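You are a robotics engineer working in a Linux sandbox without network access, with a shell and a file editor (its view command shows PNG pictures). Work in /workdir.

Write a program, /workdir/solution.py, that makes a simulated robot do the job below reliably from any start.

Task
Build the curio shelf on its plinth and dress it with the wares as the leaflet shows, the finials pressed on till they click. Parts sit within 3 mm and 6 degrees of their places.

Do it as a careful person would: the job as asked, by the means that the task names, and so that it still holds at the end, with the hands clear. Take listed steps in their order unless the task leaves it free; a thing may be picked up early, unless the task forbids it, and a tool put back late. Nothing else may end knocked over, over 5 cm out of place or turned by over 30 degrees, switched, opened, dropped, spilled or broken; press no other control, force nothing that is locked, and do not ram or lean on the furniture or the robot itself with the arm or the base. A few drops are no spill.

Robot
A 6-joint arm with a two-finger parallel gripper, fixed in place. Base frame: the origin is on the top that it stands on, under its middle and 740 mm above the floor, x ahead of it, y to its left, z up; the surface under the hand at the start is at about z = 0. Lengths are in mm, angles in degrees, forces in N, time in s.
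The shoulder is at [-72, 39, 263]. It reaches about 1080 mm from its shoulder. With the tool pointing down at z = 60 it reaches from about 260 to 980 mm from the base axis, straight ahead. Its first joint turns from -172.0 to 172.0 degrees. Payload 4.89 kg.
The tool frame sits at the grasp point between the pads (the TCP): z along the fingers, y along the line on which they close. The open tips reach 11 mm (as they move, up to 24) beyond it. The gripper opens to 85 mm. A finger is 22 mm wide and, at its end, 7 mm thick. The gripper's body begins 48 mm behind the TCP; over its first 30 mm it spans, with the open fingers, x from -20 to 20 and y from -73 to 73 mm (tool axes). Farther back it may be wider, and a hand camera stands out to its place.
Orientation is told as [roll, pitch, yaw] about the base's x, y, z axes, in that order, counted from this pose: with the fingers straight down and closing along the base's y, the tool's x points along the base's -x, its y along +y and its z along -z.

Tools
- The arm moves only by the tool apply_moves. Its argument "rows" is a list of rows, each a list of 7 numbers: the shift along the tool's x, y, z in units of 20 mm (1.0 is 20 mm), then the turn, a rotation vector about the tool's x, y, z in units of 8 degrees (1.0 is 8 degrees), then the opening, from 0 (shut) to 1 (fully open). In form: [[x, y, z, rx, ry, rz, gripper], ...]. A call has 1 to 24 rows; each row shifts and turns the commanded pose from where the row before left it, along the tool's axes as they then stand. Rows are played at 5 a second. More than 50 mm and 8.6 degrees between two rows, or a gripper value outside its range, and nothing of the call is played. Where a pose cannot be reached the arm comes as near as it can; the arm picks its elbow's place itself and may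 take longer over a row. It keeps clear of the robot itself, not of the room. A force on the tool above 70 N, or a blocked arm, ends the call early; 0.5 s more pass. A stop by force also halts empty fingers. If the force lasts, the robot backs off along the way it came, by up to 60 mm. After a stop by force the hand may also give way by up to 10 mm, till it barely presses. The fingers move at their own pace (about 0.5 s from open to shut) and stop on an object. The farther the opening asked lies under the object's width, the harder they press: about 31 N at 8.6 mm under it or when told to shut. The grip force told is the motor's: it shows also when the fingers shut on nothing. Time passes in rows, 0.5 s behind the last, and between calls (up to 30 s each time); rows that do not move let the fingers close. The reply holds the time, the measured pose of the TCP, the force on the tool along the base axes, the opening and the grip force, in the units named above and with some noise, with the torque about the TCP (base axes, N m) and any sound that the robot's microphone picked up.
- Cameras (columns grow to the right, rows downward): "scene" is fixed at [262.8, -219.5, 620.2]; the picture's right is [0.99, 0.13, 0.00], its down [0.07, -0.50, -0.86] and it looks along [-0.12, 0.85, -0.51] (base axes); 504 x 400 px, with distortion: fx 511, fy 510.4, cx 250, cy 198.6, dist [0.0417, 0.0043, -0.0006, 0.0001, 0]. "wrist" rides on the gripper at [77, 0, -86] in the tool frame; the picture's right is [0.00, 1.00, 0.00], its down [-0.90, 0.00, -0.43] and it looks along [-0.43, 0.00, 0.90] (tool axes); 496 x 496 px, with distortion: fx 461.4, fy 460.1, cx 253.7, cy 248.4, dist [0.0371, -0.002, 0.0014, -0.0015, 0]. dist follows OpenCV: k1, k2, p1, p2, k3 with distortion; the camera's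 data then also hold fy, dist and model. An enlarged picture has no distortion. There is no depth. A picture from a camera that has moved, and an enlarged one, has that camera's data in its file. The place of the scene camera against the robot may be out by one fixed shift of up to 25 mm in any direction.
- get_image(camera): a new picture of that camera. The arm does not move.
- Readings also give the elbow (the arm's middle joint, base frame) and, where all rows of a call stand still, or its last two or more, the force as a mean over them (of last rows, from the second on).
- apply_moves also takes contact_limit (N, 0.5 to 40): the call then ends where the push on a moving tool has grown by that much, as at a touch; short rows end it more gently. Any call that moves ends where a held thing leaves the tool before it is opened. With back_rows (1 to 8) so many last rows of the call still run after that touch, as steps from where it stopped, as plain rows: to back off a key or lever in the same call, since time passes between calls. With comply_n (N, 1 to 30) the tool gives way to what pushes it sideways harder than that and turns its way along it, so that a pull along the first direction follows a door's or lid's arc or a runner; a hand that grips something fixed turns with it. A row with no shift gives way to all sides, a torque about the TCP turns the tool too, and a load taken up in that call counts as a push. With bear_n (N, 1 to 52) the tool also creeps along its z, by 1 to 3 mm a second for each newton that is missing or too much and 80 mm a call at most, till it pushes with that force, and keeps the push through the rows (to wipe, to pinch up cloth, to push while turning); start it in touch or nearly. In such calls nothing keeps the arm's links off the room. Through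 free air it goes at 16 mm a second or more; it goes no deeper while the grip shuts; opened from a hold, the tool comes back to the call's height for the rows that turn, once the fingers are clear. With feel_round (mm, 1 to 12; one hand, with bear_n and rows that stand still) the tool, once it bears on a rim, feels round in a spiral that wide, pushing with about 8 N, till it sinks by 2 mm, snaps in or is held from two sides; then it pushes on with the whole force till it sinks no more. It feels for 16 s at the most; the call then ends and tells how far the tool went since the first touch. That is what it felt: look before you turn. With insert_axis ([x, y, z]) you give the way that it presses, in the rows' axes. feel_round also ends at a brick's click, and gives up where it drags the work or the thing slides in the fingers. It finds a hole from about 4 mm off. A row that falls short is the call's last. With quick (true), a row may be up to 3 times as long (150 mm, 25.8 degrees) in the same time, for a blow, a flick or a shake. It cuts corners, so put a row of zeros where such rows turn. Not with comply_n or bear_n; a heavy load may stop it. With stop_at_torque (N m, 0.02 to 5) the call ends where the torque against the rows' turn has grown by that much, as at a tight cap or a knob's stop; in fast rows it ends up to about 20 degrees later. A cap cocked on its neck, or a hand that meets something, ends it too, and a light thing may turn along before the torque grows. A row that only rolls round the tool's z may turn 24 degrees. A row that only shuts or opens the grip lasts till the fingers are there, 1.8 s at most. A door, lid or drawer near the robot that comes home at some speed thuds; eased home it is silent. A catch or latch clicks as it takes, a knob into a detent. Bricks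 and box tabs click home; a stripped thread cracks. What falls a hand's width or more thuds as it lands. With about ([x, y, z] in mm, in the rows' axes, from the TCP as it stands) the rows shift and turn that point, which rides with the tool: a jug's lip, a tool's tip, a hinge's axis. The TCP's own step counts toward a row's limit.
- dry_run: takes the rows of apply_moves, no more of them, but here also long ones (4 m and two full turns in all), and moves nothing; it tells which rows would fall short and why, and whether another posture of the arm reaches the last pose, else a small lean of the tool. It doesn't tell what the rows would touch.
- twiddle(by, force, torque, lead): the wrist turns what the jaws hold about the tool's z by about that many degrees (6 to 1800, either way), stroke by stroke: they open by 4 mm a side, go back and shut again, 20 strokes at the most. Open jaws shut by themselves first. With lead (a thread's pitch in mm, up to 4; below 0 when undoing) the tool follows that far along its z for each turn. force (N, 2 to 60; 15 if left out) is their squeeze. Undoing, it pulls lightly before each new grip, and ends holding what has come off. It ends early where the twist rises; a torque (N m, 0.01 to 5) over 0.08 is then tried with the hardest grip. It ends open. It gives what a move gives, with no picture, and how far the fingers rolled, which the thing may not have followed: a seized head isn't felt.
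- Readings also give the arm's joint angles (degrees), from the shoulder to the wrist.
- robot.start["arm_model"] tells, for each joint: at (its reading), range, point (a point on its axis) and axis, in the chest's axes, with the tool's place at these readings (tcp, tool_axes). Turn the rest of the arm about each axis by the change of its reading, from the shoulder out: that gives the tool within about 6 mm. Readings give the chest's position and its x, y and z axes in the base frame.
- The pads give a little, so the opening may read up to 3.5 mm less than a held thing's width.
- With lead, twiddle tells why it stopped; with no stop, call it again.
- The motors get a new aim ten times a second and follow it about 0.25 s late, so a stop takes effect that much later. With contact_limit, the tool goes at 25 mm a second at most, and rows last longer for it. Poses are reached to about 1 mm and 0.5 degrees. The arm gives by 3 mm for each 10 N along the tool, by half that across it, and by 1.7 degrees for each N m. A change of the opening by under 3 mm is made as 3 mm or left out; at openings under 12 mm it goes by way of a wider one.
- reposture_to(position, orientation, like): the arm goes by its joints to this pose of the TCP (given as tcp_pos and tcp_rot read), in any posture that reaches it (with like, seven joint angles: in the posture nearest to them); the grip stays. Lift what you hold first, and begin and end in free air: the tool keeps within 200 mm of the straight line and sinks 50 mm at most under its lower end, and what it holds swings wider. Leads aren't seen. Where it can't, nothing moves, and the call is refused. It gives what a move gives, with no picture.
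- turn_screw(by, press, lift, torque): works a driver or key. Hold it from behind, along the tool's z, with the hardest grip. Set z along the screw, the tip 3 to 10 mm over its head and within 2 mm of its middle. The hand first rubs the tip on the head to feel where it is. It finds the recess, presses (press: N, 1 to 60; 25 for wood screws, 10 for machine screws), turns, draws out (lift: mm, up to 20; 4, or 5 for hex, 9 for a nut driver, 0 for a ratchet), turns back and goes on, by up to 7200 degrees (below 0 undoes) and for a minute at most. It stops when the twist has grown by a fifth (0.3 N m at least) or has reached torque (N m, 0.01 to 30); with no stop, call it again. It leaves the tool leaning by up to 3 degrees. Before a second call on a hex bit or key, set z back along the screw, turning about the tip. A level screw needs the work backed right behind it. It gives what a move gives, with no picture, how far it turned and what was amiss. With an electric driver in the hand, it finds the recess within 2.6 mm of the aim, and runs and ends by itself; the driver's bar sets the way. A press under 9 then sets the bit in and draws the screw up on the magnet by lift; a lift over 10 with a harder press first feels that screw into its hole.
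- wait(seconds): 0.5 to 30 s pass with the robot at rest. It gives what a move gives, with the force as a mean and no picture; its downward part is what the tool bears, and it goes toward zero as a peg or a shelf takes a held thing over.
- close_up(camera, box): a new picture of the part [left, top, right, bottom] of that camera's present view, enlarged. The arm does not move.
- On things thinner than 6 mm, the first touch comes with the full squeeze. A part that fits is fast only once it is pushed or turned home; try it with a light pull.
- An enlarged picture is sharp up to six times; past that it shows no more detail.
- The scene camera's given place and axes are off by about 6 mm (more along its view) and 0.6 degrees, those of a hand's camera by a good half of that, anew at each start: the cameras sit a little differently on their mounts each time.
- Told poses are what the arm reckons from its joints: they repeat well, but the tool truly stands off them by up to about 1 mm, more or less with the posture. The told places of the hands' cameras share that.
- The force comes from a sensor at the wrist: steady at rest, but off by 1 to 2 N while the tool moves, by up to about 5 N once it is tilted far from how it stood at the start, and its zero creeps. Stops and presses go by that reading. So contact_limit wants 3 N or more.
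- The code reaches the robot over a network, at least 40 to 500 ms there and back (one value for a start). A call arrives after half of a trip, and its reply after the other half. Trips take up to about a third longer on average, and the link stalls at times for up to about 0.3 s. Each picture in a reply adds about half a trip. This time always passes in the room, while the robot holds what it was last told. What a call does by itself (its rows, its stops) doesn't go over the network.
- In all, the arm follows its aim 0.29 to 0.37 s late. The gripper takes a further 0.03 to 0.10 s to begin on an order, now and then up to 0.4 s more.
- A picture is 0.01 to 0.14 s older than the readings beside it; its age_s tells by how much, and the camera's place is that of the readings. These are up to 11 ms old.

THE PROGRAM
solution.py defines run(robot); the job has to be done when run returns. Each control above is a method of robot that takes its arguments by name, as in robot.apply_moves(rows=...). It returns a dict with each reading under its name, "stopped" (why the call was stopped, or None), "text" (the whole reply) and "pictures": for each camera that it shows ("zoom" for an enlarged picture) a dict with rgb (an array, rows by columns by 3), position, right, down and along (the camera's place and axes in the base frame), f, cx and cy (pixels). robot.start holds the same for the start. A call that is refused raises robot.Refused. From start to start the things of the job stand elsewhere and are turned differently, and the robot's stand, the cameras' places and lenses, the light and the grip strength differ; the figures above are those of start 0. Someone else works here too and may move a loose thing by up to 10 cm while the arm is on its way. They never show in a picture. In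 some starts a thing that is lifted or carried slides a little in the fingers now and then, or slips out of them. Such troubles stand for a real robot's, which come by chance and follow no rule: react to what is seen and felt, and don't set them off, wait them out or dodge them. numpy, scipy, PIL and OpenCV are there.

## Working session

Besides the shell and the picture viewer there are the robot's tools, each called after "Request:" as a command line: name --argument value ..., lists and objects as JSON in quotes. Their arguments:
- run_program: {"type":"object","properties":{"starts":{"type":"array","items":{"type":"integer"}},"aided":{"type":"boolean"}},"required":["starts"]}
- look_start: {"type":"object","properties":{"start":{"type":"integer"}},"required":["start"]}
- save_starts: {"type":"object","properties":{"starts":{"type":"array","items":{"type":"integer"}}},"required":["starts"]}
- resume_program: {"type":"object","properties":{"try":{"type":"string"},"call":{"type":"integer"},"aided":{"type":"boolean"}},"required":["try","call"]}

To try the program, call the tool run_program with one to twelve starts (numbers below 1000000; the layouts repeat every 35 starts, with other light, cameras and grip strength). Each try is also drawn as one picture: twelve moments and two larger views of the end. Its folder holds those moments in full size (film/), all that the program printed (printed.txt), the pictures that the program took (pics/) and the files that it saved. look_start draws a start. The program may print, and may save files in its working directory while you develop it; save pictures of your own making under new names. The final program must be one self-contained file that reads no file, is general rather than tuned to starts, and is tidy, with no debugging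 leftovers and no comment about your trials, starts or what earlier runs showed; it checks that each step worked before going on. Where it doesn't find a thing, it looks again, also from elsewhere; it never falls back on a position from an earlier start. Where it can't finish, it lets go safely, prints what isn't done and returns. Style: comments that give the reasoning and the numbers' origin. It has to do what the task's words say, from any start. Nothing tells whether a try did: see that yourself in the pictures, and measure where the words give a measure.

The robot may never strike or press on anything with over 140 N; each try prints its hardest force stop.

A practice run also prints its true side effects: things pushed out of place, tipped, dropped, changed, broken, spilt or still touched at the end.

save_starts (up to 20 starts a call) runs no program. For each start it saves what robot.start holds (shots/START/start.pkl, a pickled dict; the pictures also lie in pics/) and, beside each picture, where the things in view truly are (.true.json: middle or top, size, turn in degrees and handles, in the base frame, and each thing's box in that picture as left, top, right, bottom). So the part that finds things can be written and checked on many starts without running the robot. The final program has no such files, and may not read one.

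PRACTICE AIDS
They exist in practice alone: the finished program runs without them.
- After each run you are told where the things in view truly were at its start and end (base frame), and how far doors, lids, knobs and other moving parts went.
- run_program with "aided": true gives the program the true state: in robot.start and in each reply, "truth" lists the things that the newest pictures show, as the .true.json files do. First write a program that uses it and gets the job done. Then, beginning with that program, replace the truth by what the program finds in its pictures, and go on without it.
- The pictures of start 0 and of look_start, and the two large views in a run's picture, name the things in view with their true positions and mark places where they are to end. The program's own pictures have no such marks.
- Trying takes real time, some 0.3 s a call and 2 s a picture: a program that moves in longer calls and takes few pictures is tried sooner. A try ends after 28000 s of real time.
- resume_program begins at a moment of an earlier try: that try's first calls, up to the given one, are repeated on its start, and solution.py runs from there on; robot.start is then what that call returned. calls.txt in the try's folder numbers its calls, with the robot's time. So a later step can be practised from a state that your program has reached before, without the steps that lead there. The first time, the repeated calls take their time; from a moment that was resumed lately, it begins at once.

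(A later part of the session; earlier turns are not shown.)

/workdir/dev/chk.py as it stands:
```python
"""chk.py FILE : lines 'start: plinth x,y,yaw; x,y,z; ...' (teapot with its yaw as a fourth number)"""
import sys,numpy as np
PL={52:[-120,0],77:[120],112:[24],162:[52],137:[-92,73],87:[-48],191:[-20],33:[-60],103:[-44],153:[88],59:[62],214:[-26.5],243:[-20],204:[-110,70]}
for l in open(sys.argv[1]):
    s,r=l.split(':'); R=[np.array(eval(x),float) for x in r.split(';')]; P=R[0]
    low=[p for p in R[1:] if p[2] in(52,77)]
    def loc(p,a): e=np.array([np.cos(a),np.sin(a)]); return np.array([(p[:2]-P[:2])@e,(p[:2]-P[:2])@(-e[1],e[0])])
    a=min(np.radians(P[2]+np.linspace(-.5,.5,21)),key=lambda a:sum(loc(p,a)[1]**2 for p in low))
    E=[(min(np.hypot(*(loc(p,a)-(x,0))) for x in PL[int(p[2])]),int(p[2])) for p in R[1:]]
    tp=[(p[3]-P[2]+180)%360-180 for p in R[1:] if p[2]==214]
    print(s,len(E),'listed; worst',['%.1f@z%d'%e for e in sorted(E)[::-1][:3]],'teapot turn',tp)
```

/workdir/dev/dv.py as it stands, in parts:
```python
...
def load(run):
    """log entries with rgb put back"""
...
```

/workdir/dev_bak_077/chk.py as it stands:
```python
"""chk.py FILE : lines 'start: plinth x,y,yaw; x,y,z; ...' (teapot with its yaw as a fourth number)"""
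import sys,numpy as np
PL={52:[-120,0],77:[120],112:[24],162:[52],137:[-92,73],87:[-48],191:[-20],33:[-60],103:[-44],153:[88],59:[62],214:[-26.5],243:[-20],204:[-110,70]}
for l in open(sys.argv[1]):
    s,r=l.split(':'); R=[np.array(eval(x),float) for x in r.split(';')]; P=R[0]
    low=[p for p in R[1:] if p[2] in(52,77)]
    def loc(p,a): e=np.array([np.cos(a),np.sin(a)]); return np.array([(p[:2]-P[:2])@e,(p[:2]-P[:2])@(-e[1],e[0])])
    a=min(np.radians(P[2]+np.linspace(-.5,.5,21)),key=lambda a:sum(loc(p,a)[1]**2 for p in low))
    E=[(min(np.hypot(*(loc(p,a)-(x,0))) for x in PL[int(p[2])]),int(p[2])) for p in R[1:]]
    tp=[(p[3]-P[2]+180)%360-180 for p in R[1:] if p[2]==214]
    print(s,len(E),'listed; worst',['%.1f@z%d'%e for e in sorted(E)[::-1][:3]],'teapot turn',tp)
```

Request:
run_program --starts '[356,357,358,359,360,361,362,363,364,365,366,367]'

```text
start 356: the program ran to its end; ended at 1317 s after 760 calls; force stops 0; side effects: none; picture: runs/084_start356/film.png
truly, at the start (base frame, mm): shelf plinth middle [143.0, -651.0, 11.0], turned 159.0 degrees; medium upright middle [375.0, -301.0, 48.0], turned -102.0 degrees; medium upright middle [361.0, -364.0, 48.0], turned -102.0 degrees; tallest upright middle [388.0, -239.0, 73.0], turned -102.0 degrees; short upright middle [355.0, -395.0, 38.0], turned -102.0 degrees; tall upright middle [381.0, -270.0, 63.0], turned -102.0 degrees; short upright middle [368.0, -333.0, 38.0], turned -102.0 degrees; long shelf board middle [347.0, -853.0, 5.0], turned -85.0 degrees; short shelf board middle [555.0, -830.0, 5.0], turned -16.0 degrees; top shelf board middle [385.0, -562.0, 9.0], turned -92.0 degrees; show cup middle [96.0, -456.0, 14.0], turned -33.0 degrees; show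 cup middle [263.0, -403.0, 14.0], turned 15.0 degrees; show cup middle [265.0, -499.0, 14.0], turned 31.0 degrees; bud vase middle [206.0, -292.0, 40.0], turned 122.0 degrees; show teapot middle [231.0, -812.0, 25.0], turned -168.0 degrees; show teapot lid middle [177.0, -523.0, 14.0], turned 99.0 degrees
truly, at the end (base frame, mm): shelf plinth middle [143.0, -651.0, 11.0], turned 159.0 degrees; medium upright middle [256.0, -693.0, 52.0], turned 159.0 degrees; medium upright middle [143.0, -651.0, 52.0], turned -21.0 degrees; tallest upright middle [31.0, -609.0, 77.0], turned -21.0 degrees; short upright middle [95.0, -633.0, 162.0], turned -21.0 degrees; tall upright middle [230.0, -684.0, 137.0], turned -21.0 degrees; short upright middle [121.0, -643.0, 112.0], turned -21.0 degrees; long shelf board middle [188.0, -668.0, 87.0], turned 159.0 degrees; short shelf board middle [75.0, -626.0, 137.0], turned 160.0 degrees; top shelf board middle [163.0, -659.0, 191.0], turned -21.0 degrees; show cup middle [199.0, -673.0, 33.0], turned 26.0 degrees; show cup middle [185.0, -666.0, 103.0], turned 97.0 degrees; show cup middle [62.0, -621.0, 153.0], turned 92.0 degrees; bud vase middle [85.0, -629.0, 59.0], turned 59.0 degrees; show teapot middle [168.0, -660.0, 214.0], turned 159.0 degrees; show teapot lid middle [163.0, -658.0, 243.0], turned 102.0 degrees
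Trying again: the left finial isn't where it was.
The shelf is built and dressed.

start 357: the program ran to its end; ended at 1445 s after 824 calls; force stops 0; side effects: none; picture: runs/084_start357/film.png
truly, at the start (base frame, mm): shelf plinth middle [260.0, -580.0, 11.0], turned -90.0 degrees; medium upright middle [386.0, -337.0, 48.0], turned -76.0 degrees; medium upright middle [401.0, -399.0, 48.0], turned -76.0 degrees; tallest upright middle [370.0, -275.0, 73.0], turned -76.0 degrees; short upright middle [409.0, -430.0, 38.0], turned -76.0 degrees; tall upright middle [378.0, -306.0, 63.0], turned -76.0 degrees; short upright middle [393.0, -368.0, 38.0], turned -76.0 degrees; long shelf board middle [384.0, -822.0, 5.0], turned -91.0 degrees; short shelf board middle [538.0, -884.0, 5.0], turned 166.0 degrees; top shelf board middle [412.0, -597.0, 9.0], turned -80.0 degrees; show cup middle [131.0, -556.0, 14.0], turned -169.0 degrees; show cup middle [216.0, -355.0, 14.0], turned -145.0 degrees; show cup middle [225.0, -255.0, 14.0], turned -165.0 degrees; bud vase middle [64.0, -421.0, 40.0], turned -166.0 degrees; show teapot middle [51.0, -669.0, 25.0], turned -122.0 degrees; show teapot lid middle [303.0, -797.0, 14.0], turned -148.0 degrees
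truly, at the end (base frame, mm): shelf plinth middle [260.0, -580.0, 11.0], turned -90.0 degrees; medium upright middle [260.0, -460.0, 52.0], turned -90.0 degrees; medium upright middle [260.0, -580.0, 52.0], turned -90.0 degrees; tallest upright middle [260.0, -700.0, 77.0], turned -90.0 degrees; short upright middle [260.0, -631.0, 162.0], turned -90.0 degrees; tall upright middle [261.0, -487.0, 137.0], turned -90.0 degrees; short upright middle [260.0, -603.0, 112.0], turned -90.0 degrees; long shelf board middle [260.0, -531.0, 87.0], turned -90.0 degrees; short shelf board middle [260.0, -652.0, 137.0], turned -90.0 degrees; top shelf board middle [261.0, -559.0, 191.0], turned -90.0 degrees; show cup middle [260.0, -520.0, 33.0], turned -162.0 degrees; show cup middle [260.0, -536.0, 103.0], turned 27.0 degrees; show cup middle [260.0, -667.0, 153.0], turned 155.0 degrees; bud vase middle [261.0, -642.0, 59.0], turned -97.0 degrees; show teapot middle [261.0, -553.0, 214.0], turned -91.0 degrees; show teapot lid middle [260.0, -559.0, 243.0], turned -113.0 degrees
Trying again: the blue cup isn't where it was.
The shelf is built and dressed.

start 358: the program ran to its end; ended at 1222 s after 747 calls; force stops 0; side effects: none; picture: runs/084_start358/film.png
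truly, at the start (base frame, mm): shelf plinth middle [248.0, 598.0, 11.0], turned 46.0 degrees; medium upright middle [-41.0, 529.0, 48.0], turned 26.0 degrees; medium upright middle [16.0, 556.0, 48.0], turned 26.0 degrees; tallest upright middle [-99.0, 501.0, 73.0], turned 26.0 degrees; short upright middle [45.0, 570.0, 38.0], turned 26.0 degrees; tall upright middle [-70.0, 515.0, 63.0], turned 26.0 degrees; short upright middle [-12.0, 543.0, 38.0], turned 26.0 degrees; long shelf board middle [357.0, 866.0, 5.0], turned 46.0 degrees; short shelf board middle [247.0, 884.0, 5.0], turned 45.0 degrees; top shelf board middle [136.0, 710.0, 9.0], turned 45.0 degrees; show cup middle [292.0, 417.0, 14.0], turned -34.0 degrees; show cup middle [136.0, 285.0, 14.0], turned -140.0 degrees; show cup middle [62.0, 431.0, 14.0], turned -140.0 degrees; bud vase middle [199.0, 398.0, 40.0], turned 114.0 degrees; show teapot middle [433.0, 778.0, 25.0], turned -104.0 degrees; show teapot lid middle [405.0, 627.0, 14.0], turned 59.0 degrees
truly, at the end (base frame, mm): shelf plinth middle [248.0, 598.0, 11.0], turned 46.0 degrees; medium upright middle [164.0, 513.0, 52.0], turned -135.0 degrees; medium upright middle [248.0, 598.0, 52.0], turned 45.0 degrees; tallest upright middle [332.0, 684.0, 77.0], turned 45.0 degrees; short upright middle [284.0, 636.0, 162.0], turned 45.0 degrees; tall upright middle [183.0, 533.0, 137.0], turned 45.0 degrees; short upright middle [264.0, 616.0, 112.0], turned 45.0 degrees; long shelf board middle [214.0, 564.0, 87.0], turned 45.0 degrees; short shelf board middle [299.0, 651.0, 137.0], turned 45.0 degrees; top shelf board middle [234.0, 584.0, 191.0], turned 45.0 degrees; show cup middle [206.0, 555.0, 33.0], turned -31.0 degrees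; show cup middle [217.0, 568.0, 103.0], turned -113.0 degrees; show cup middle [310.0, 662.0, 153.0], turned -156.0 degrees; bud vase middle [292.0, 643.0, 59.0], turned 118.0 degrees; show teapot middle [230.0, 580.0, 214.0], turned 45.0 degrees; show teapot lid middle [235.0, 584.0, 243.0], turned 11.0 degrees
Trying again: the teapot slipped out of the fingers.
The shelf is built and dressed.

start 359: the program ran to its end; ended at 1289 s after 822 calls; force stops 0; side effects: none; picture: runs/084_start359/film.png
truly, at the start (base frame, mm): shelf plinth middle [270.0, -604.0, 11.0], turned -100.0 degrees; medium upright middle [393.0, -309.0, 48.0], turned -95.0 degrees; medium upright middle [388.0, -373.0, 48.0], turned -95.0 degrees; tallest upright middle [399.0, -245.0, 73.0], turned -95.0 degrees; short upright middle [385.0, -405.0, 38.0], turned -95.0 degrees; tall upright middle [396.0, -277.0, 63.0], turned -95.0 degrees; short upright middle [391.0, -341.0, 38.0], turned -95.0 degrees; long shelf board middle [498.0, -898.0, 5.0], turned -8.0 degrees; short shelf board middle [316.0, -951.0, 5.0], turned -166.0 degrees; top shelf board middle [407.0, -682.0, 9.0], turned -89.0 degrees; show cup middle [70.0, -482.0, 14.0], turned -6.0 degrees; show teapot middle [126.0, -714.0, 25.0], turned -15.0 degrees; show teapot lid middle [207.0, -823.0, 14.0], turned -118.0 degrees; brass finial middle [281.0, -855.0, 8.0], turned -91.0 degrees; brass finial middle [83.0, -801.0, 8.0], turned 57.0 degrees; upright holder middle [392.0, -325.0, 9.0], turned -95.0 degrees
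truly, at the end (base frame, mm): shelf plinth middle [270.0, -604.0, 11.0], turned -100.0 degrees; medium upright middle [290.0, -486.0, 52.0], turned 80.0 degrees; medium upright middle [270.0, -604.0, 52.0], turned -100.0 degrees; tallest upright middle [249.0, -723.0, 77.0], turned -100.0 degrees; short upright middle [262.0, -655.0, 162.0], turned -100.0 degrees; tall upright middle [285.0, -513.0, 137.0], turned -100.0 degrees; short upright middle [266.0, -628.0, 112.0], turned -100.0 degrees; long shelf board middle [278.0, -557.0, 87.0], turned -100.0 degrees; short shelf board middle [258.0, -676.0, 137.0], turned -100.0 degrees; top shelf board middle [273.0, -584.0, 191.0], turned -99.0 degrees; show cup middle [280.0, -546.0, 33.0], turned 15.0 degrees; show cup middle [279.0, -560.0, 103.0], turned -62.0 degrees; show cup middle [255.0, -690.0, 153.0], turned 44.0 degrees; bud vase middle [259.0, -666.0, 59.0], turned 88.0 degrees; show teapot middle [274.0, -578.0, 214.0], turned -100.0 degrees; show teapot lid middle [273.0, -585.0, 243.0], turned -133.0 degrees
The shelf is built and dressed.

start 360: the program ran to its end; ended at 1465 s after 821 calls; force stops 0; side effects: none; picture: runs/084_start360/film.png
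truly, at the start (base frame, mm): shelf plinth middle [322.0, 490.0, 11.0], turned 101.0 degrees; medium upright middle [-66.0, 476.0, 48.0], turned 27.0 degrees; tallest upright middle [-123.0, 446.0, 73.0], turned 27.0 degrees; short upright middle [19.0, 520.0, 38.0], turned 27.0 degrees; tall upright middle [-95.0, 461.0, 63.0], turned 27.0 degrees; short upright middle [-38.0, 490.0, 38.0], turned 27.0 degrees; long shelf board middle [355.0, 851.0, 5.0], turned 40.0 degrees; short shelf board middle [238.0, 872.0, 5.0], turned 43.0 degrees; top shelf board middle [97.0, 678.0, 9.0], turned 40.0 degrees; show cup middle [148.0, 582.0, 14.0], turned -131.0 degrees; show cup middle [107.0, 432.0, 14.0], turned -51.0 degrees; show cup middle [51.0, 378.0, 14.0], turned -97.0 degrees; bud vase middle [120.0, 319.0, 40.0], turned -169.0 degrees; show teapot middle [553.0, 707.0, 25.0], turned -149.0 degrees; show teapot lid middle [459.0, 664.0, 14.0], turned 40.0 degrees; brass finial middle [264.0, 743.0, 8.0], turned -32.0 degrees
truly, at the end (base frame, mm): shelf plinth middle [322.0, 490.0, 11.0], turned 101.0 degrees; medium upright middle [346.0, 373.0, 52.0], turned -79.0 degrees; medium upright middle [322.0, 491.0, 52.0], turned 101.0 degrees; tallest upright middle [299.0, 608.0, 77.0], turned 102.0 degrees; short upright middle [313.0, 542.0, 162.0], turned 101.0 degrees; tall upright middle [341.0, 401.0, 137.0], turned 101.0 degrees; short upright middle [318.0, 514.0, 112.0], turned 102.0 degrees; long shelf board middle [332.0, 444.0, 87.0], turned 101.0 degrees; short shelf board middle [309.0, 562.0, 137.0], turned 102.0 degrees; top shelf board middle [327.0, 471.0, 191.0], turned 101.0 degrees; show cup middle [334.0, 431.0, 33.0], turned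 -129.0 degrees; show cup middle [331.0, 448.0, 103.0], turned 172.0 degrees; show cup middle [305.0, 577.0, 153.0], turned 103.0 degrees; bud vase middle [310.0, 551.0, 59.0], turned -127.0 degrees; show teapot middle [328.0, 465.0, 214.0], turned 101.0 degrees; show teapot lid middle [326.0, 472.0, 243.0], turned 41.0 degrees
Trying again: the blue cup isn't where it was.
The shelf is built and dressed.

start 361: the program ran to its end; ended at 1632 s after 811 calls; force stops 0; side effects: none; picture: runs/084_start361/film.png
truly, at the start (base frame, mm): shelf plinth middle [260.0, -580.0, 11.0], turned -90.0 degrees; medium upright middle [384.0, -337.0, 48.0], turned -82.0 degrees; medium upright middle [394.0, -400.0, 48.0], turned -82.0 degrees; tallest upright middle [375.0, -274.0, 73.0], turned -82.0 degrees; short upright middle [398.0, -432.0, 38.0], turned -82.0 degrees; tall upright middle [380.0, -305.0, 63.0], turned -82.0 degrees; short upright middle [389.0, -369.0, 38.0], turned -82.0 degrees; long shelf board middle [389.0, -835.0, 5.0], turned -87.0 degrees; short shelf board middle [521.0, -873.0, 5.0], turned 66.0 degrees; top shelf board middle [389.0, -603.0, 9.0], turned -91.0 degrees; show cup middle [495.0, -275.0, 14.0], turned 103.0 degrees; show cup middle [140.0, -516.0, 14.0], turned -121.0 degrees; bud vase middle [276.0, -344.0, 40.0], turned -14.0 degrees; show teapot middle [64.0, -811.0, 25.0], turned 10.0 degrees; brass finial middle [300.0, -845.0, 8.0], turned 12.0 degrees; brass finial middle [327.0, -620.0, 8.0], turned -121.0 degrees
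truly, at the end (base frame, mm): shelf plinth middle [260.0, -580.0, 11.0], turned -90.0 degrees; medium upright middle [261.0, -460.0, 52.0], turned 90.0 degrees; medium upright middle [260.0, -580.0, 52.0], turned -90.0 degrees; tallest upright middle [261.0, -700.0, 77.0], turned -90.0 degrees; short upright middle [261.0, -632.0, 162.0], turned -90.0 degrees; tall upright middle [261.0, -488.0, 137.0], turned -90.0 degrees; short upright middle [260.0, -604.0, 112.0], turned -90.0 degrees; long shelf board middle [261.0, -532.0, 87.0], turned -90.0 degrees; short shelf board middle [261.0, -653.0, 137.0], turned -90.0 degrees; top shelf board middle [261.0, -560.0, 191.0], turned -90.0 degrees; show cup middle [260.0, -520.0, 33.0], turned 169.0 degrees; show cup middle [261.0, -536.0, 103.0], turned -128.0 degrees; show cup middle [261.0, -669.0, 153.0], turned 169.0 degrees; bud vase middle [260.0, -643.0, 59.0], turned -23.0 degrees; show teapot middle [261.0, -554.0, 214.0], turned -91.0 degrees; show teapot lid middle [261.0, -561.0, 243.0], turned -47.0 degrees
Trying again: the short board isn't where it was.
The shelf is built and dressed.

start 362: the program ran to its end; ended at 1263 s after 814 calls; force stops 0; side effects: none; picture: runs/084_start362/film.png
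truly, at the start (base frame, mm): shelf plinth middle [255.0, -613.0, 11.0], turned -96.0 degrees; medium upright middle [404.0, -309.0, 48.0], turned -78.0 degrees; medium upright middle [418.0, -371.0, 48.0], turned -78.0 degrees; tallest upright middle [391.0, -246.0, 73.0], turned -78.0 degrees; short upright middle [424.0, -403.0, 38.0], turned -78.0 degrees; tall upright middle [398.0, -277.0, 63.0], turned -78.0 degrees; short upright middle [411.0, -340.0, 38.0], turned -78.0 degrees; long shelf board middle [270.0, -823.0, 5.0], turned -172.0 degrees; short shelf board middle [511.0, -862.0, 5.0], turned 7.0 degrees; top shelf board middle [379.0, -593.0, 9.0], turned -102.0 degrees; show cup middle [125.0, -490.0, 14.0], turned -29.0 degrees; show cup middle [119.0, -577.0, 14.0], turned -109.0 degrees; show cup middle [191.0, -411.0, 14.0], turned -99.0 degrees; bud vase middle [239.0, -330.0, 40.0], turned 2.0 degrees; show teapot middle [100.0, -679.0, 25.0], turned -32.0 degrees; show teapot lid middle [69.0, -774.0, 14.0], turned -27.0 degrees
truly, at the end (base frame, mm): shelf plinth middle [255.0, -613.0, 11.0], turned -96.0 degrees; medium upright middle [266.0, -494.0, 52.0], turned 84.0 degrees; medium upright middle [254.0, -613.0, 52.0], turned -96.0 degrees; tallest upright middle [243.0, -733.0, 77.0], turned -96.0 degrees; short upright middle [250.0, -665.0, 162.0], turned -95.0 degrees; tall upright middle [263.0, -522.0, 137.0], turned -96.0 degrees; short upright middle [252.0, -637.0, 112.0], turned -96.0 degrees; long shelf board middle [259.0, -566.0, 87.0], turned -96.0 degrees; short shelf board middle [248.0, -686.0, 137.0], turned -96.0 degrees; top shelf board middle [257.0, -593.0, 191.0], turned -96.0 degrees; show cup middle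 [259.0, -553.0, 33.0], turned -10.0 degrees; show cup middle [257.0, -570.0, 103.0], turned 57.0 degrees; show cup middle [246.0, -700.0, 153.0], turned 67.0 degrees; bud vase middle [249.0, -675.0, 59.0], turned 4.0 degrees; show teapot middle [257.0, -587.0, 214.0], turned -96.0 degrees; show teapot lid middle [256.0, -594.0, 243.0], turned -14.0 degrees
Trying again: the short board slipped out of the fingers.
The shelf is built and dressed.

start 363: the program ran to its end; ended at 1718 s after 1027 calls; force stops 0; side effects: none; picture: runs/084_start363/film.png
truly, at the start (base frame, mm): shelf plinth middle [110.0, -573.0, 11.0], turned -88.0 degrees; medium upright middle [389.0, -359.0, 48.0], turned -117.0 degrees; medium upright middle [360.0, -416.0, 48.0], turned -117.0 degrees; tallest upright middle [418.0, -302.0, 73.0], turned -117.0 degrees; short upright middle [346.0, -444.0, 38.0], turned -117.0 degrees; tall upright middle [403.0, -330.0, 63.0], turned -117.0 degrees; short upright middle [375.0, -387.0, 38.0], turned -117.0 degrees; long shelf board middle [370.0, -875.0, 5.0], turned -90.0 degrees; short shelf board middle [450.0, -850.0, 5.0], turned -90.0 degrees; top shelf board middle [358.0, -682.0, 9.0], turned 148.0 degrees; show cup middle [234.0, -424.0, 14.0], turned -136.0 degrees; show cup middle [153.0, -338.0, 14.0], turned 117.0 degrees; show cup middle [251.0, -325.0, 14.0], turned -128.0 degrees; bud vase middle [223.0, -542.0, 40.0], turned -64.0 degrees; show teapot middle [138.0, -824.0, 25.0], turned 49.0 degrees; show teapot lid middle [291.0, -824.0, 14.0], turned 112.0 degrees
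truly, at the end (base frame, mm): shelf plinth middle [110.0, -573.0, 11.0], turned -88.0 degrees; medium upright middle [105.0, -453.0, 52.0], turned 92.0 degrees; medium upright middle [110.0, -573.0, 52.0], turned -87.0 degrees; tallest upright middle [115.0, -692.0, 77.0], turned -88.0 degrees; short upright middle [112.0, -625.0, 162.0], turned -87.0 degrees; tall upright middle [106.0, -481.0, 137.0], turned -88.0 degrees; short upright middle [111.0, -597.0, 112.0], turned -88.0 degrees; long shelf board middle [108.0, -525.0, 87.0], turned -88.0 degrees; short shelf board middle [113.0, -646.0, 137.0], turned -88.0 degrees; top shelf board middle [109.0, -553.0, 191.0], turned 93.0 degrees; show cup middle [108.0, -513.0, 33.0], turned -143.0 degrees; show cup middle [107.0, -530.0, 103.0], turned -51.0 degrees; show cup middle [113.0, -662.0, 153.0], turned -91.0 degrees; bud vase middle [113.0, -636.0, 59.0], turned -62.0 degrees; show teapot middle [109.0, -548.0, 214.0], turned -88.0 degrees; show teapot lid middle [109.0, -553.0, 243.0], turned 88.0 degrees
Trying again: the long board slipped out of the fingers.
Trying again: the long board slipped out of the fingers.
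Trying again: the blue cup isn't where it was.
Trying again: the blue cup doesn't seem to sit well.
Trying again: the blue cup doesn't seem to sit well.
The shelf is built and dressed.

start 364: the program ran to its end; ended at 1225 s after 758 calls; force stops 0; side effects: none; picture: runs/084_start364/film.png
truly, at the start (base frame, mm): shelf plinth middle [140.0, -652.0, 11.0], turned 8.0 degrees; medium upright middle [326.0, -280.0, 48.0], turned -86.0 degrees; medium upright middle [330.0, -343.0, 48.0], turned -86.0 degrees; tallest upright middle [321.0, -216.0, 73.0], turned -86.0 degrees; short upright middle [332.0, -375.0, 38.0], turned -86.0 degrees; tall upright middle [323.0, -248.0, 63.0], turned -86.0 degrees; short upright middle [328.0, -312.0, 38.0], turned -86.0 degrees; long shelf board middle [354.0, -765.0, 5.0], turned -87.0 degrees; short shelf board middle [463.0, -865.0, 5.0], turned 111.0 degrees; top shelf board middle [405.0, -542.0, 9.0], turned -90.0 degrees; show cup middle [146.0, -534.0, 14.0], turned -90.0 degrees; show cup middle [21.0, -409.0, 14.0], turned 66.0 degrees; show cup middle [266.0, -504.0, 14.0], turned 171.0 degrees; bud vase middle [196.0, -307.0, 40.0], turned -118.0 degrees; show teapot middle [251.0, -761.0, 25.0], turned 179.0 degrees; show teapot lid middle [99.0, -830.0, 14.0], turned -146.0 degrees
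truly, at the end (base frame, mm): shelf plinth middle [140.0, -652.0, 11.0], turned 8.0 degrees; medium upright middle [21.0, -669.0, 52.0], turned 8.0 degrees; medium upright middle [140.0, -652.0, 52.0], turned -172.0 degrees; tallest upright middle [258.0, -635.0, 77.0], turned -172.0 degrees; short upright middle [191.0, -644.0, 162.0], turned -172.0 degrees; tall upright middle [49.0, -665.0, 137.0], turned -172.0 degrees; short upright middle [163.0, -648.0, 112.0], turned -172.0 degrees; long shelf board middle [93.0, -659.0, 87.0], turned 8.0 degrees; short shelf board middle [212.0, -642.0, 137.0], turned 8.0 degrees; top shelf board middle [120.0, -655.0, 191.0], turned -172.0 degrees; show cup middle [80.0, -661.0, 33.0], turned -140.0 degrees; show cup middle [97.0, -659.0, 103.0], turned 71.0 degrees; show cup middle [227.0, -640.0, 153.0], turned 60.0 degrees; bud vase middle [201.0, -643.0, 59.0], turned -27.0 degrees; show teapot middle [114.0, -656.0, 214.0], turned 8.0 degrees; show teapot lid middle [119.0, -655.0, 243.0], turned -160.0 degrees
Trying again: there is no clear way for the arm.
The shelf is built and dressed.

start 365: the program ran to its end; ended at 1547 s after 861 calls; force stops 0; side effects: none; picture: runs/084_start365/film.png
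truly, at the start (base frame, mm): shelf plinth middle [528.0, -139.0, 11.0], turned -50.0 degrees; medium upright middle [368.0, 99.0, 48.0], turned -27.0 degrees; medium upright middle [425.0, 70.0, 48.0], turned -27.0 degrees; short upright middle [453.0, 55.0, 38.0], turned -27.0 degrees; tall upright middle [339.0, 114.0, 63.0], turned -27.0 degrees; short upright middle [396.0, 85.0, 38.0], turned -27.0 degrees; long shelf board middle [770.0, -304.0, 5.0], turned -61.0 degrees; short shelf board middle [850.0, -169.0, 5.0], turned 30.0 degrees; top shelf board middle [620.0, -76.0, 9.0], turned -40.0 degrees; show cup middle [330.0, -158.0, 14.0], turned 15.0 degrees; show cup middle [342.0, -11.0, 14.0], turned 132.0 degrees; show cup middle [492.0, -240.0, 14.0], turned -45.0 degrees; bud vase middle [404.0, -237.0, 40.0], turned -141.0 degrees; show teapot middle [582.0, -375.0, 25.0], turned -120.0 degrees; show teapot lid middle [727.0, -473.0, 14.0], turned -111.0 degrees; brass finial middle [655.0, -451.0, 8.0], turned -45.0 degrees
truly, at the end (base frame, mm): shelf plinth middle [528.0, -139.0, 11.0], turned -50.0 degrees; medium upright middle [451.0, -46.0, 52.0], turned 129.0 degrees; medium upright middle [528.0, -138.0, 52.0], turned -51.0 degrees; tallest upright middle [604.0, -230.0, 77.0], turned -51.0 degrees; short upright middle [561.0, -178.0, 162.0], turned -51.0 degrees; tall upright middle [469.0, -67.0, 137.0], turned -51.0 degrees; short upright middle [543.0, -157.0, 112.0], turned -51.0 degrees; long shelf board middle [497.0, -101.0, 87.0], turned -51.0 degrees; short shelf board middle [574.0, -194.0, 137.0], turned -51.0 degrees; top shelf board middle [515.0, -123.0, 191.0], turned 129.0 degrees; show cup middle [490.0,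 -93.0, 33.0], turned 43.0 degrees; show cup middle [500.0, -105.0, 103.0], turned 144.0 degrees; show cup middle [584.0, -206.0, 153.0], turned -95.0 degrees; bud vase middle [568.0, -187.0, 59.0], turned -117.0 degrees; show teapot middle [511.0, -117.0, 214.0], turned -52.0 degrees; show teapot lid middle [514.0, -122.0, 243.0], turned -115.0 degrees
Trying again: the top board slipped out of the fingers.
The shelf is built and dressed.

start 366: the program ran to its end; ended at 1268 s after 785 calls; force stops 0; side effects: none; picture: runs/084_start366/film.png
truly, at the start (base frame, mm): shelf plinth middle [260.0, -530.0, 11.0], turned -90.0 degrees; medium upright middle [389.0, -238.0, 48.0], turned -98.0 degrees; medium upright middle [379.0, -301.0, 48.0], turned -98.0 degrees; tallest upright middle [398.0, -174.0, 73.0], turned -98.0 degrees; short upright middle [374.0, -333.0, 38.0], turned -98.0 degrees; tall upright middle [393.0, -206.0, 63.0], turned -98.0 degrees; short upright middle [384.0, -269.0, 38.0], turned -98.0 degrees; long shelf board middle [370.0, -775.0, 5.0], turned -90.0 degrees; short shelf board middle [557.0, -777.0, 5.0], turned -171.0 degrees; top shelf board middle [387.0, -551.0, 9.0], turned -94.0 degrees; show cup middle [131.0, -324.0, 14.0], turned 14.0 degrees; show cup middle [278.0, -225.0, 14.0], turned 19.0 degrees; show cup middle [136.0, -465.0, 14.0], turned 78.0 degrees; bud vase middle [235.0, -297.0, 40.0], turned 94.0 degrees; show teapot middle [216.0, -909.0, 25.0], turned -167.0 degrees; show teapot lid middle [287.0, -820.0, 14.0], turned 177.0 degrees
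truly, at the end (base frame, mm): shelf plinth middle [260.0, -530.0, 11.0], turned -90.0 degrees; medium upright middle [260.0, -410.0, 52.0], turned 90.0 degrees; medium upright middle [260.0, -530.0, 52.0], turned -90.0 degrees; tallest upright middle [260.0, -650.0, 77.0], turned -90.0 degrees; short upright middle [260.0, -582.0, 162.0], turned -90.0 degrees; tall upright middle [259.0, -439.0, 137.0], turned -90.0 degrees; short upright middle [259.0, -554.0, 112.0], turned -90.0 degrees; long shelf board middle [259.0, -482.0, 87.0], turned -90.0 degrees; short shelf board middle [259.0, -603.0, 137.0], turned -90.0 degrees; top shelf board middle [260.0, -510.0, 191.0], turned -90.0 degrees; show cup middle [259.0, -486.0, 103.0], turned 165.0 degrees; show cup middle [259.0, -619.0, 153.0], turned 57.0 degrees; bud vase middle [259.0, -592.0, 59.0], turned 100.0 degrees; show teapot middle [259.0, -504.0, 214.0], turned -90.0 degrees; show teapot lid middle [259.0, -509.0, 243.0], turned -171.0 degrees; brass finial middle [259.0, -420.0, 204.0], turned -88.0 degrees
Trying again: the vase slid in the fingers.
The shelf is built and dressed.

start 367: the program ran to its end; ended at 1415 s after 791 calls; force stops 0; side effects: none; picture: runs/084_start367/film.png
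truly, at the start (base frame, mm): shelf plinth middle [264.0, -589.0, 11.0], turned -92.0 degrees; medium upright middle [404.0, -343.0, 48.0], turned -80.0 degrees; medium upright middle [415.0, -406.0, 48.0], turned -80.0 degrees; tallest upright middle [393.0, -280.0, 73.0], turned -80.0 degrees; short upright middle [421.0, -438.0, 38.0], turned -80.0 degrees; tall upright middle [398.0, -312.0, 63.0], turned -80.0 degrees; short upright middle [410.0, -375.0, 38.0], turned -80.0 degrees; long shelf board middle [333.0, -882.0, 5.0], turned -92.0 degrees; short shelf board middle [438.0, -806.0, 5.0], turned -88.0 degrees; top shelf board middle [426.0, -600.0, 9.0], turned -84.0 degrees; show cup middle [153.0, -246.0, 14.0], turned -31.0 degrees; show cup middle [136.0, -455.0, 14.0], turned 82.0 degrees; show cup middle [273.0, -308.0, 14.0], turned 53.0 degrees; bud vase middle [15.0, -417.0, 40.0], turned 158.0 degrees; show teapot middle [114.0, -595.0, 25.0], turned 123.0 degrees; show teapot lid middle [135.0, -808.0, 14.0], turned 128.0 degrees
truly, at the end (base frame, mm): shelf plinth middle [264.0, -589.0, 11.0], turned -92.0 degrees; medium upright middle [268.0, -470.0, 52.0], turned 88.0 degrees; medium upright middle [264.0, -590.0, 52.0], turned -92.0 degrees; tallest upright middle [260.0, -709.0, 77.0], turned -92.0 degrees; short upright middle [263.0, -641.0, 162.0], turned -92.0 degrees; tall upright middle [268.0, -498.0, 137.0], turned -92.0 degrees; short upright middle [264.0, -613.0, 112.0], turned -92.0 degrees; long shelf board middle [266.0, -542.0, 87.0], turned -92.0 degrees; short shelf board middle [263.0, -662.0, 137.0], turned -92.0 degrees; top shelf board middle [265.0, -570.0, 191.0], turned -92.0 degrees; show cup middle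 [266.0, -547.0, 103.0], turned -111.0 degrees; show cup middle [262.0, -677.0, 153.0], turned -158.0 degrees; bud vase middle [262.0, -652.0, 59.0], turned -102.0 degrees; show teapot middle [266.0, -563.0, 214.0], turned -92.0 degrees; show teapot lid middle [266.0, -569.0, 243.0], turned 142.0 degrees; brass finial middle [268.0, -480.0, 204.0], turned 87.0 degrees
Trying again: the vase isn't where it was.
Trying again: the left finial slipped out of the fingers.
The shelf is built and dressed.
```

```bash
cd /workdir/dev; cat > e084.txt <<'EOF'
356:143,-651,159;256,-693,52;143,-651,52;31,-609,77;95,-633,162;230,-684,137;121,-643,112;188,-668,87;75,-626,137;163,-659,191;199,-673,33;185,-666,103;62,-621,153;85,-629,59;168,-660,214,159;163,-658,243
357:260,-580,-90;260,-460,52;260,-580,52;260,-700,77;260,-631,162;261,-487,137;260,-603,112;260,-531,87;260,-652,137;261,-559,191;260,-520,33;260,-536,103;260,-667,153;261,-642,59;261,-553,214,-91;260,-559,243
358:248,598,46;164,513,52;248,598,52;332,684,77;284,636,162;183,533,137;264,616,112;214,564,87;299,651,137;234,584,191;206,555,33;217,568,103;310,662,153;292,643,59;230,580,214,45;235,584,243
359:270,-604,-100;290,-486,52;270,-604,52;249,-723,77;262,-655,162;285,-513,137;266,-628,112;278,-557,87;258,-676,137;273,-584,191;280,-546,33;279,-560,103;255,-690,153;259,-666,59;274,-578,214,-100;273,-585,243
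360:322,490,101;346,373,52;322,491,52;299,608,77;313,542,162;341,401,137;318,514,112;332,444,87;309,562,137;327,471,191;334,431,33;331,448,103;305,577,153;310,551,59;328,465,214,101;326,472,243
361:260,-580,-90;261,-460,52;260,-580,52;261,-700,77;261,-632,162;261,-488,137;260,-604,112;261,-532,87;261,-653,137;261,-560,191;260,-520,33;261,-536,103;261,-669,153;260,-643,59;261,-554,214,-91;261,-561,243
362:255,-613,-96;266,-494,52;254,-613,52;243,-733,77;250,-665,162;263,-522,137;252,-637,112;259,-566,87;248,-686,137;257,-593,191;259,-553,33;257,-570,103;246,-700,153;249,-675,59;257,-587,214,-96;256,-594,243
363:110,-573,-88;105,-453,52;110,-573,52;115,-692,77;112,-625,162;106,-481,137;111,-597,112;108,-525,87;113,-646,137;109,-553,191;108,-513,33;107,-530,103;113,-662,153;113,-636,59;109,-548,214,-88;109,-553,243
364:140,-652,8;21,-669,52;140,-652,52;258,-635,77;191,-644,162;49,-665,137;163,-648,112;93,-659,87;212,-642,137;120,-655,191;80,-661,33;97,-659,103;227,-640,153;201,-643,59;114,-656,214,8;119,-655,243
365:528,-139,-50;451,-46,52;528,-138,52;604,-230,77;561,-178,162;469,-67,137;543,-157,112;497,-101,87;574,-194,137;515,-123,191;490,-93,33;500,-105,103;584,-206,153;568,-187,59;511,-117,214,-52;514,-122,243
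366:260,-530,-90;260,-410,52;260,-530,52;260,-650,77;260,-582,162;259,-439,137;259,-554,112;259,-482,87;259,-603,137;260,-510,191;259,-486,103;259,-619,153;259,-592,59;259,-504,214,-90;259,-509,243;259,-420,204
367:264,-589,-92;268,-470,52;264,-590,52;260,-709,77;263,-641,162;268,-498,137;264,-613,112;266,-542,87;263,-662,137;265,-570,191;266,-547,103;262,-677,153;262,-652,59;266,-563,214,-92;266,-569,243;268,-480,204
EOF
python3 chk.py e084.txt; cat ends.py; python3 ends.py 084; for s in 356 357 358 359 360 361 362 363 364 365 366 367; do cmp ../runs/084_start$s/solution.py ../solution.py; done
```

```text
356 15 listed; worst ['1.6@z153', '1.6@z191', '1.3@z243'] teapot turn [np.float64(0.0)]
357 15 listed; worst ['1.4@z137', '1.4@z191', '1.1@z214'] teapot turn [np.float64(-1.0)]
358 15 listed; worst ['1.4@z103', '1.3@z153', '1.2@z112'] teapot turn [np.float64(-1.0)]
359 15 listed; worst ['1.6@z103', '1.1@z33', '1.0@z59'] teapot turn [np.float64(0.0)]
360 15 listed; worst ['1.6@z243', '1.6@z162', '1.6@z137'] teapot turn [np.float64(0.0)]
361 15 listed; worst ['1.4@z243', '1.4@z153', '1.1@z214'] teapot turn [np.float64(-1.0)]
362 15 listed; worst ['2.4@z103', '1.8@z33', '1.3@z243'] teapot turn [np.float64(0.0)]
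363 15 listed; worst ['1.5@z103', '1.5@z214', '1.3@z153'] teapot turn [np.float64(0.0)]
364 15 listed; worst ['1.2@z243', '1.0@z112', '0.9@z103'] teapot turn [np.float64(0.0)]
365 15 listed; worst ['2.0@z243', '1.6@z214', '1.5@z77'] teapot turn [np.float64(-2.0)]
366 15 listed; worst ['1.4@z153', '1.4@z243', '1.4@z137'] teapot turn [np.float64(0.0)]
367 15 listed; worst ['2.0@z103', '1.4@z137', '1.3@z137'] teapot turn [np.float64(0.0)]
"""ends.py RUN : the program's last two views into the finished shelf, per start"""
import sys,glob,cv2,numpy as np,os
ims=[]
for d in sorted(glob.glob(f'/workdir/runs/{sys.argv[1]}_*')):
    fs=sorted(glob.glob(d+'/pics/*.png'),key=lambda f:int(os.path.basename(f).split('_')[0]))
    for f in fs[-2:]:
        im=cv2.resize(np.clip(cv2.imread(f)[20:420,48:448]*1.25,0,255).astype(np.uint8),(330,330),interpolation=cv2.INTER_AREA); cv2.putText(im,d[-3:],(5,20),0,.6,(255,0,0),2); ims.append(im)
while len(ims)%6: ims.append(ims[0]*0)
cv2.imwrite('../v/a.png',np.vstack([np.hstack(ims[i:i+6]) for i in range(0,len(ims),6)]))
```

View /workdir/v/a.png

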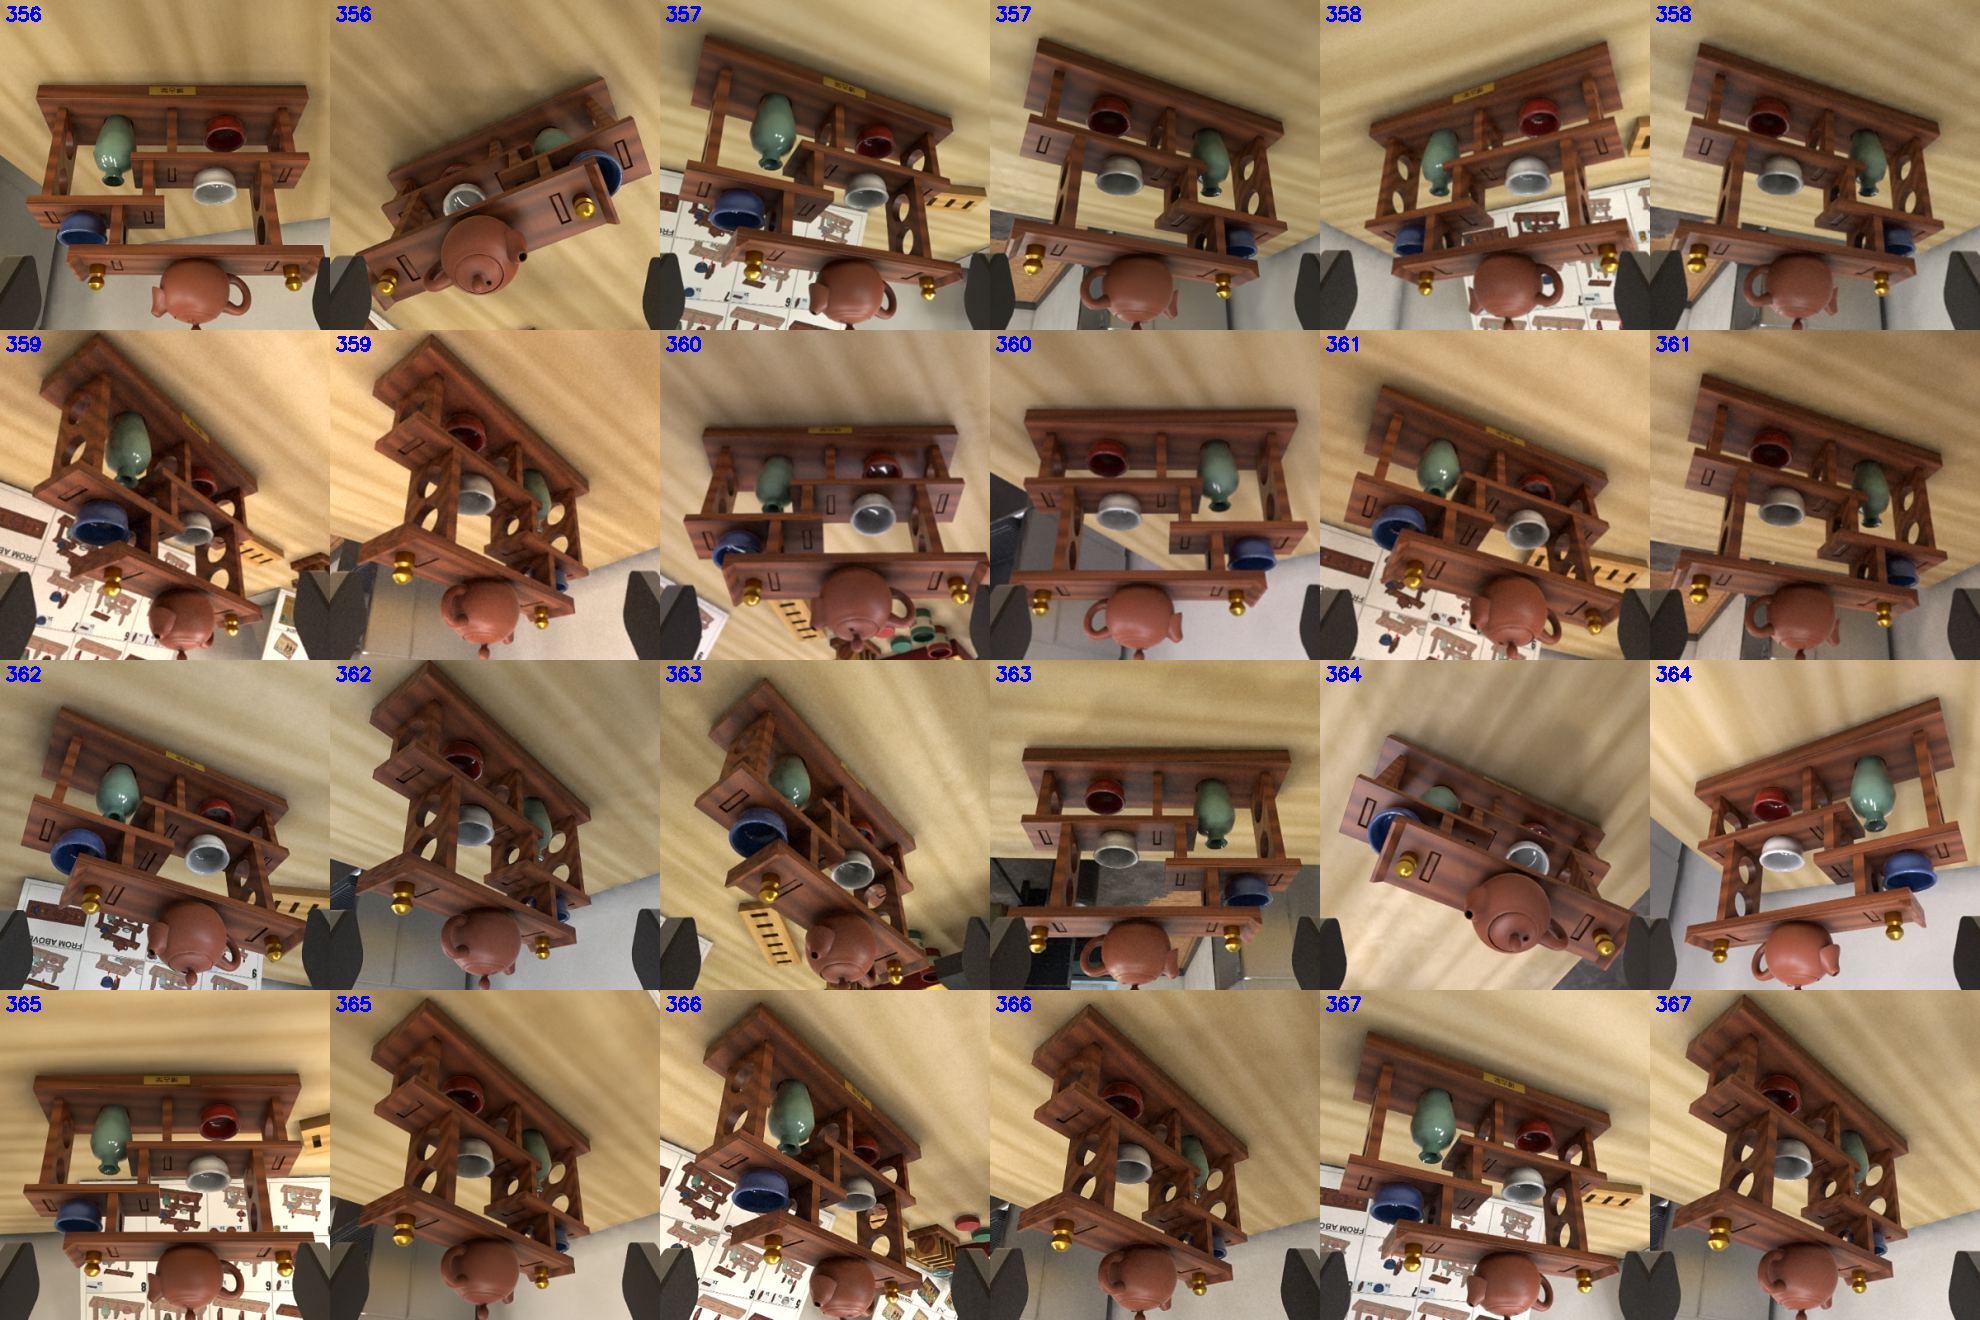

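```bash
cd /workdir; cmp solution.py final_084.py && echo same; python3 -m py_compile solution.py; grep -n -i "dbg\|pickle\|open(\|imwrite\|truth\|trial\|earlier\|TODO" solution.py; grep -n "^import\|^from" solution.py; grep -c "print(" solution.py; sed -n 1,22p solution.py; cat runs/084_start3*/printed.txt | sort | uniq -c | sort -rn; cd dev; cat > u14.py <<'EOF'
import glob,os,cv2,json,numpy as np
fs=sorted(glob.glob('/workdir/runs/084_start363/pics/*.png'),key=lambda f:int(os.path.basename(f).split('_')[0])); ims=[]
for f in fs:
    d=json.load(open(f[:-4]+'.json')); im=cv2.imread(f); b=im.astype(int); m=(b[...,0]>b[...,2]*1.6+10)&(b[...,0]>b[...,1]*1.3)
    if m.mean()>0.02 and np.hypot(d['position'][0]-113,d['position'][1]+662)<110 and 220<d['position'][2]<340:
        im=cv2.resize(np.clip(im*1.3,0,255).astype(np.uint8),(240,240),interpolation=cv2.INTER_AREA); cv2.putText(im,os.path.basename(f)[:8],(4,16),0,.5,(0,255,255),1); ims.append(im)
ims=ims[:24]
while len(ims)%6: ims.append(ims[0]*0)
cv2.imwrite('../v/a.png',np.vstack([np.hstack(ims[i:i+6]) for i in range(0,len(ims),6)]))
EOF
python3 u14.py
```

```text
same
1325:    """The poses, without those that lie in the same place as an earlier one."""
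6:import contextlib
7:import copy
8:import functools
9:import itertools
10:from collections import namedtuple
12:import cv2
13:import numpy as np
14:from numpy.linalg import inv as inverse
15:from scipy.linalg import eigh
16:from scipy.ndimage import distance_transform_edt
17:from scipy.spatial import ConvexHull
18:from scipy.spatial.distance import cdist
19:from scipy.spatial.transform import Rotation
3
"""Builds the curio shelf on its plinth and dresses it, in the order of the leaflet.

The hand camera finds every part by fitting a model of its edges to pictures: on the table, in
the fingers and in its place. Lengths are in mm, angles in degrees, forces in N.
"""
import contextlib
import copy
import functools
import itertools
from collections import namedtuple

import cv2
import numpy as np
from numpy.linalg import inv as inverse
from scipy.linalg import eigh
from scipy.ndimage import distance_transform_edt
from scipy.spatial import ConvexHull
from scipy.spatial.distance import cdist
from scipy.spatial.transform import Rotation

# ------------------------------------------------------------------------------------------------
# Poses (4 x 4 matrices)
     12 The shelf is built and dressed.
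      3 Trying again: the blue cup isn't where it was.
      2 Trying again: the long board slipped out of the fingers.
      2 Trying again: the blue cup doesn't seem to sit well.
      1 Trying again: there is no clear way for the arm.
      1 Trying again: the vase slid in the fingers.
      1 Trying again: the vase isn't where it was.
      1 Trying again: the top board slipped out of the fingers.
      1 Trying again: the teapot slipped out of the fingers.
      1 Trying again: the short board slipped out of the fingers.
      1 Trying again: the short board isn't where it was.
      1 Trying again: the left finial slipped out of the fingers.
      1 Trying again: the left finial isn't where it was.
```

View /workdir/v/a.png

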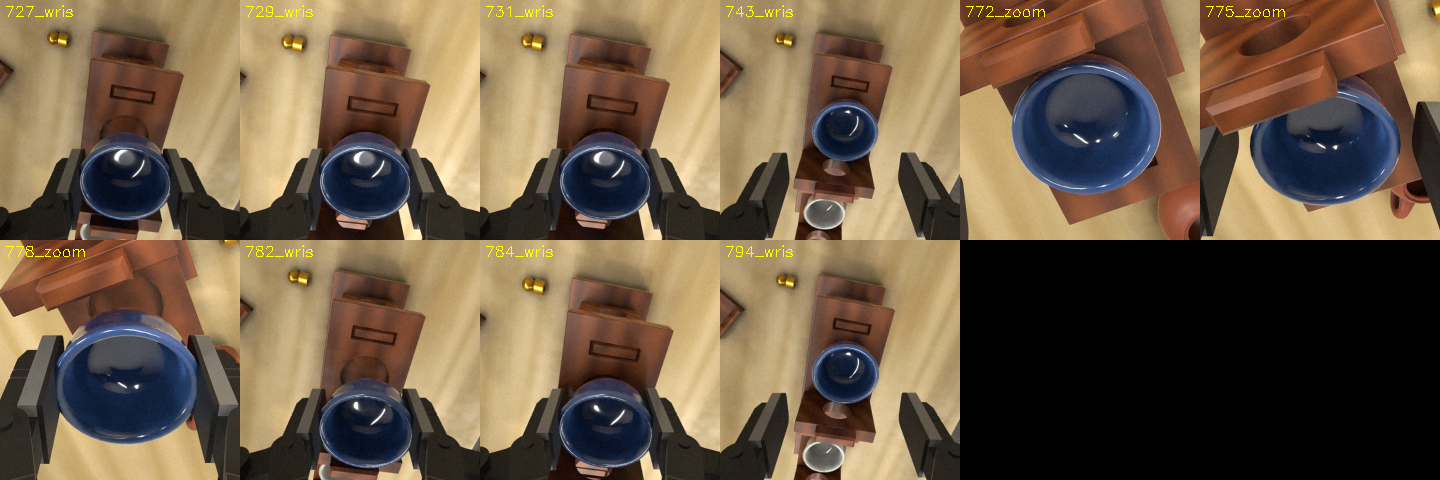

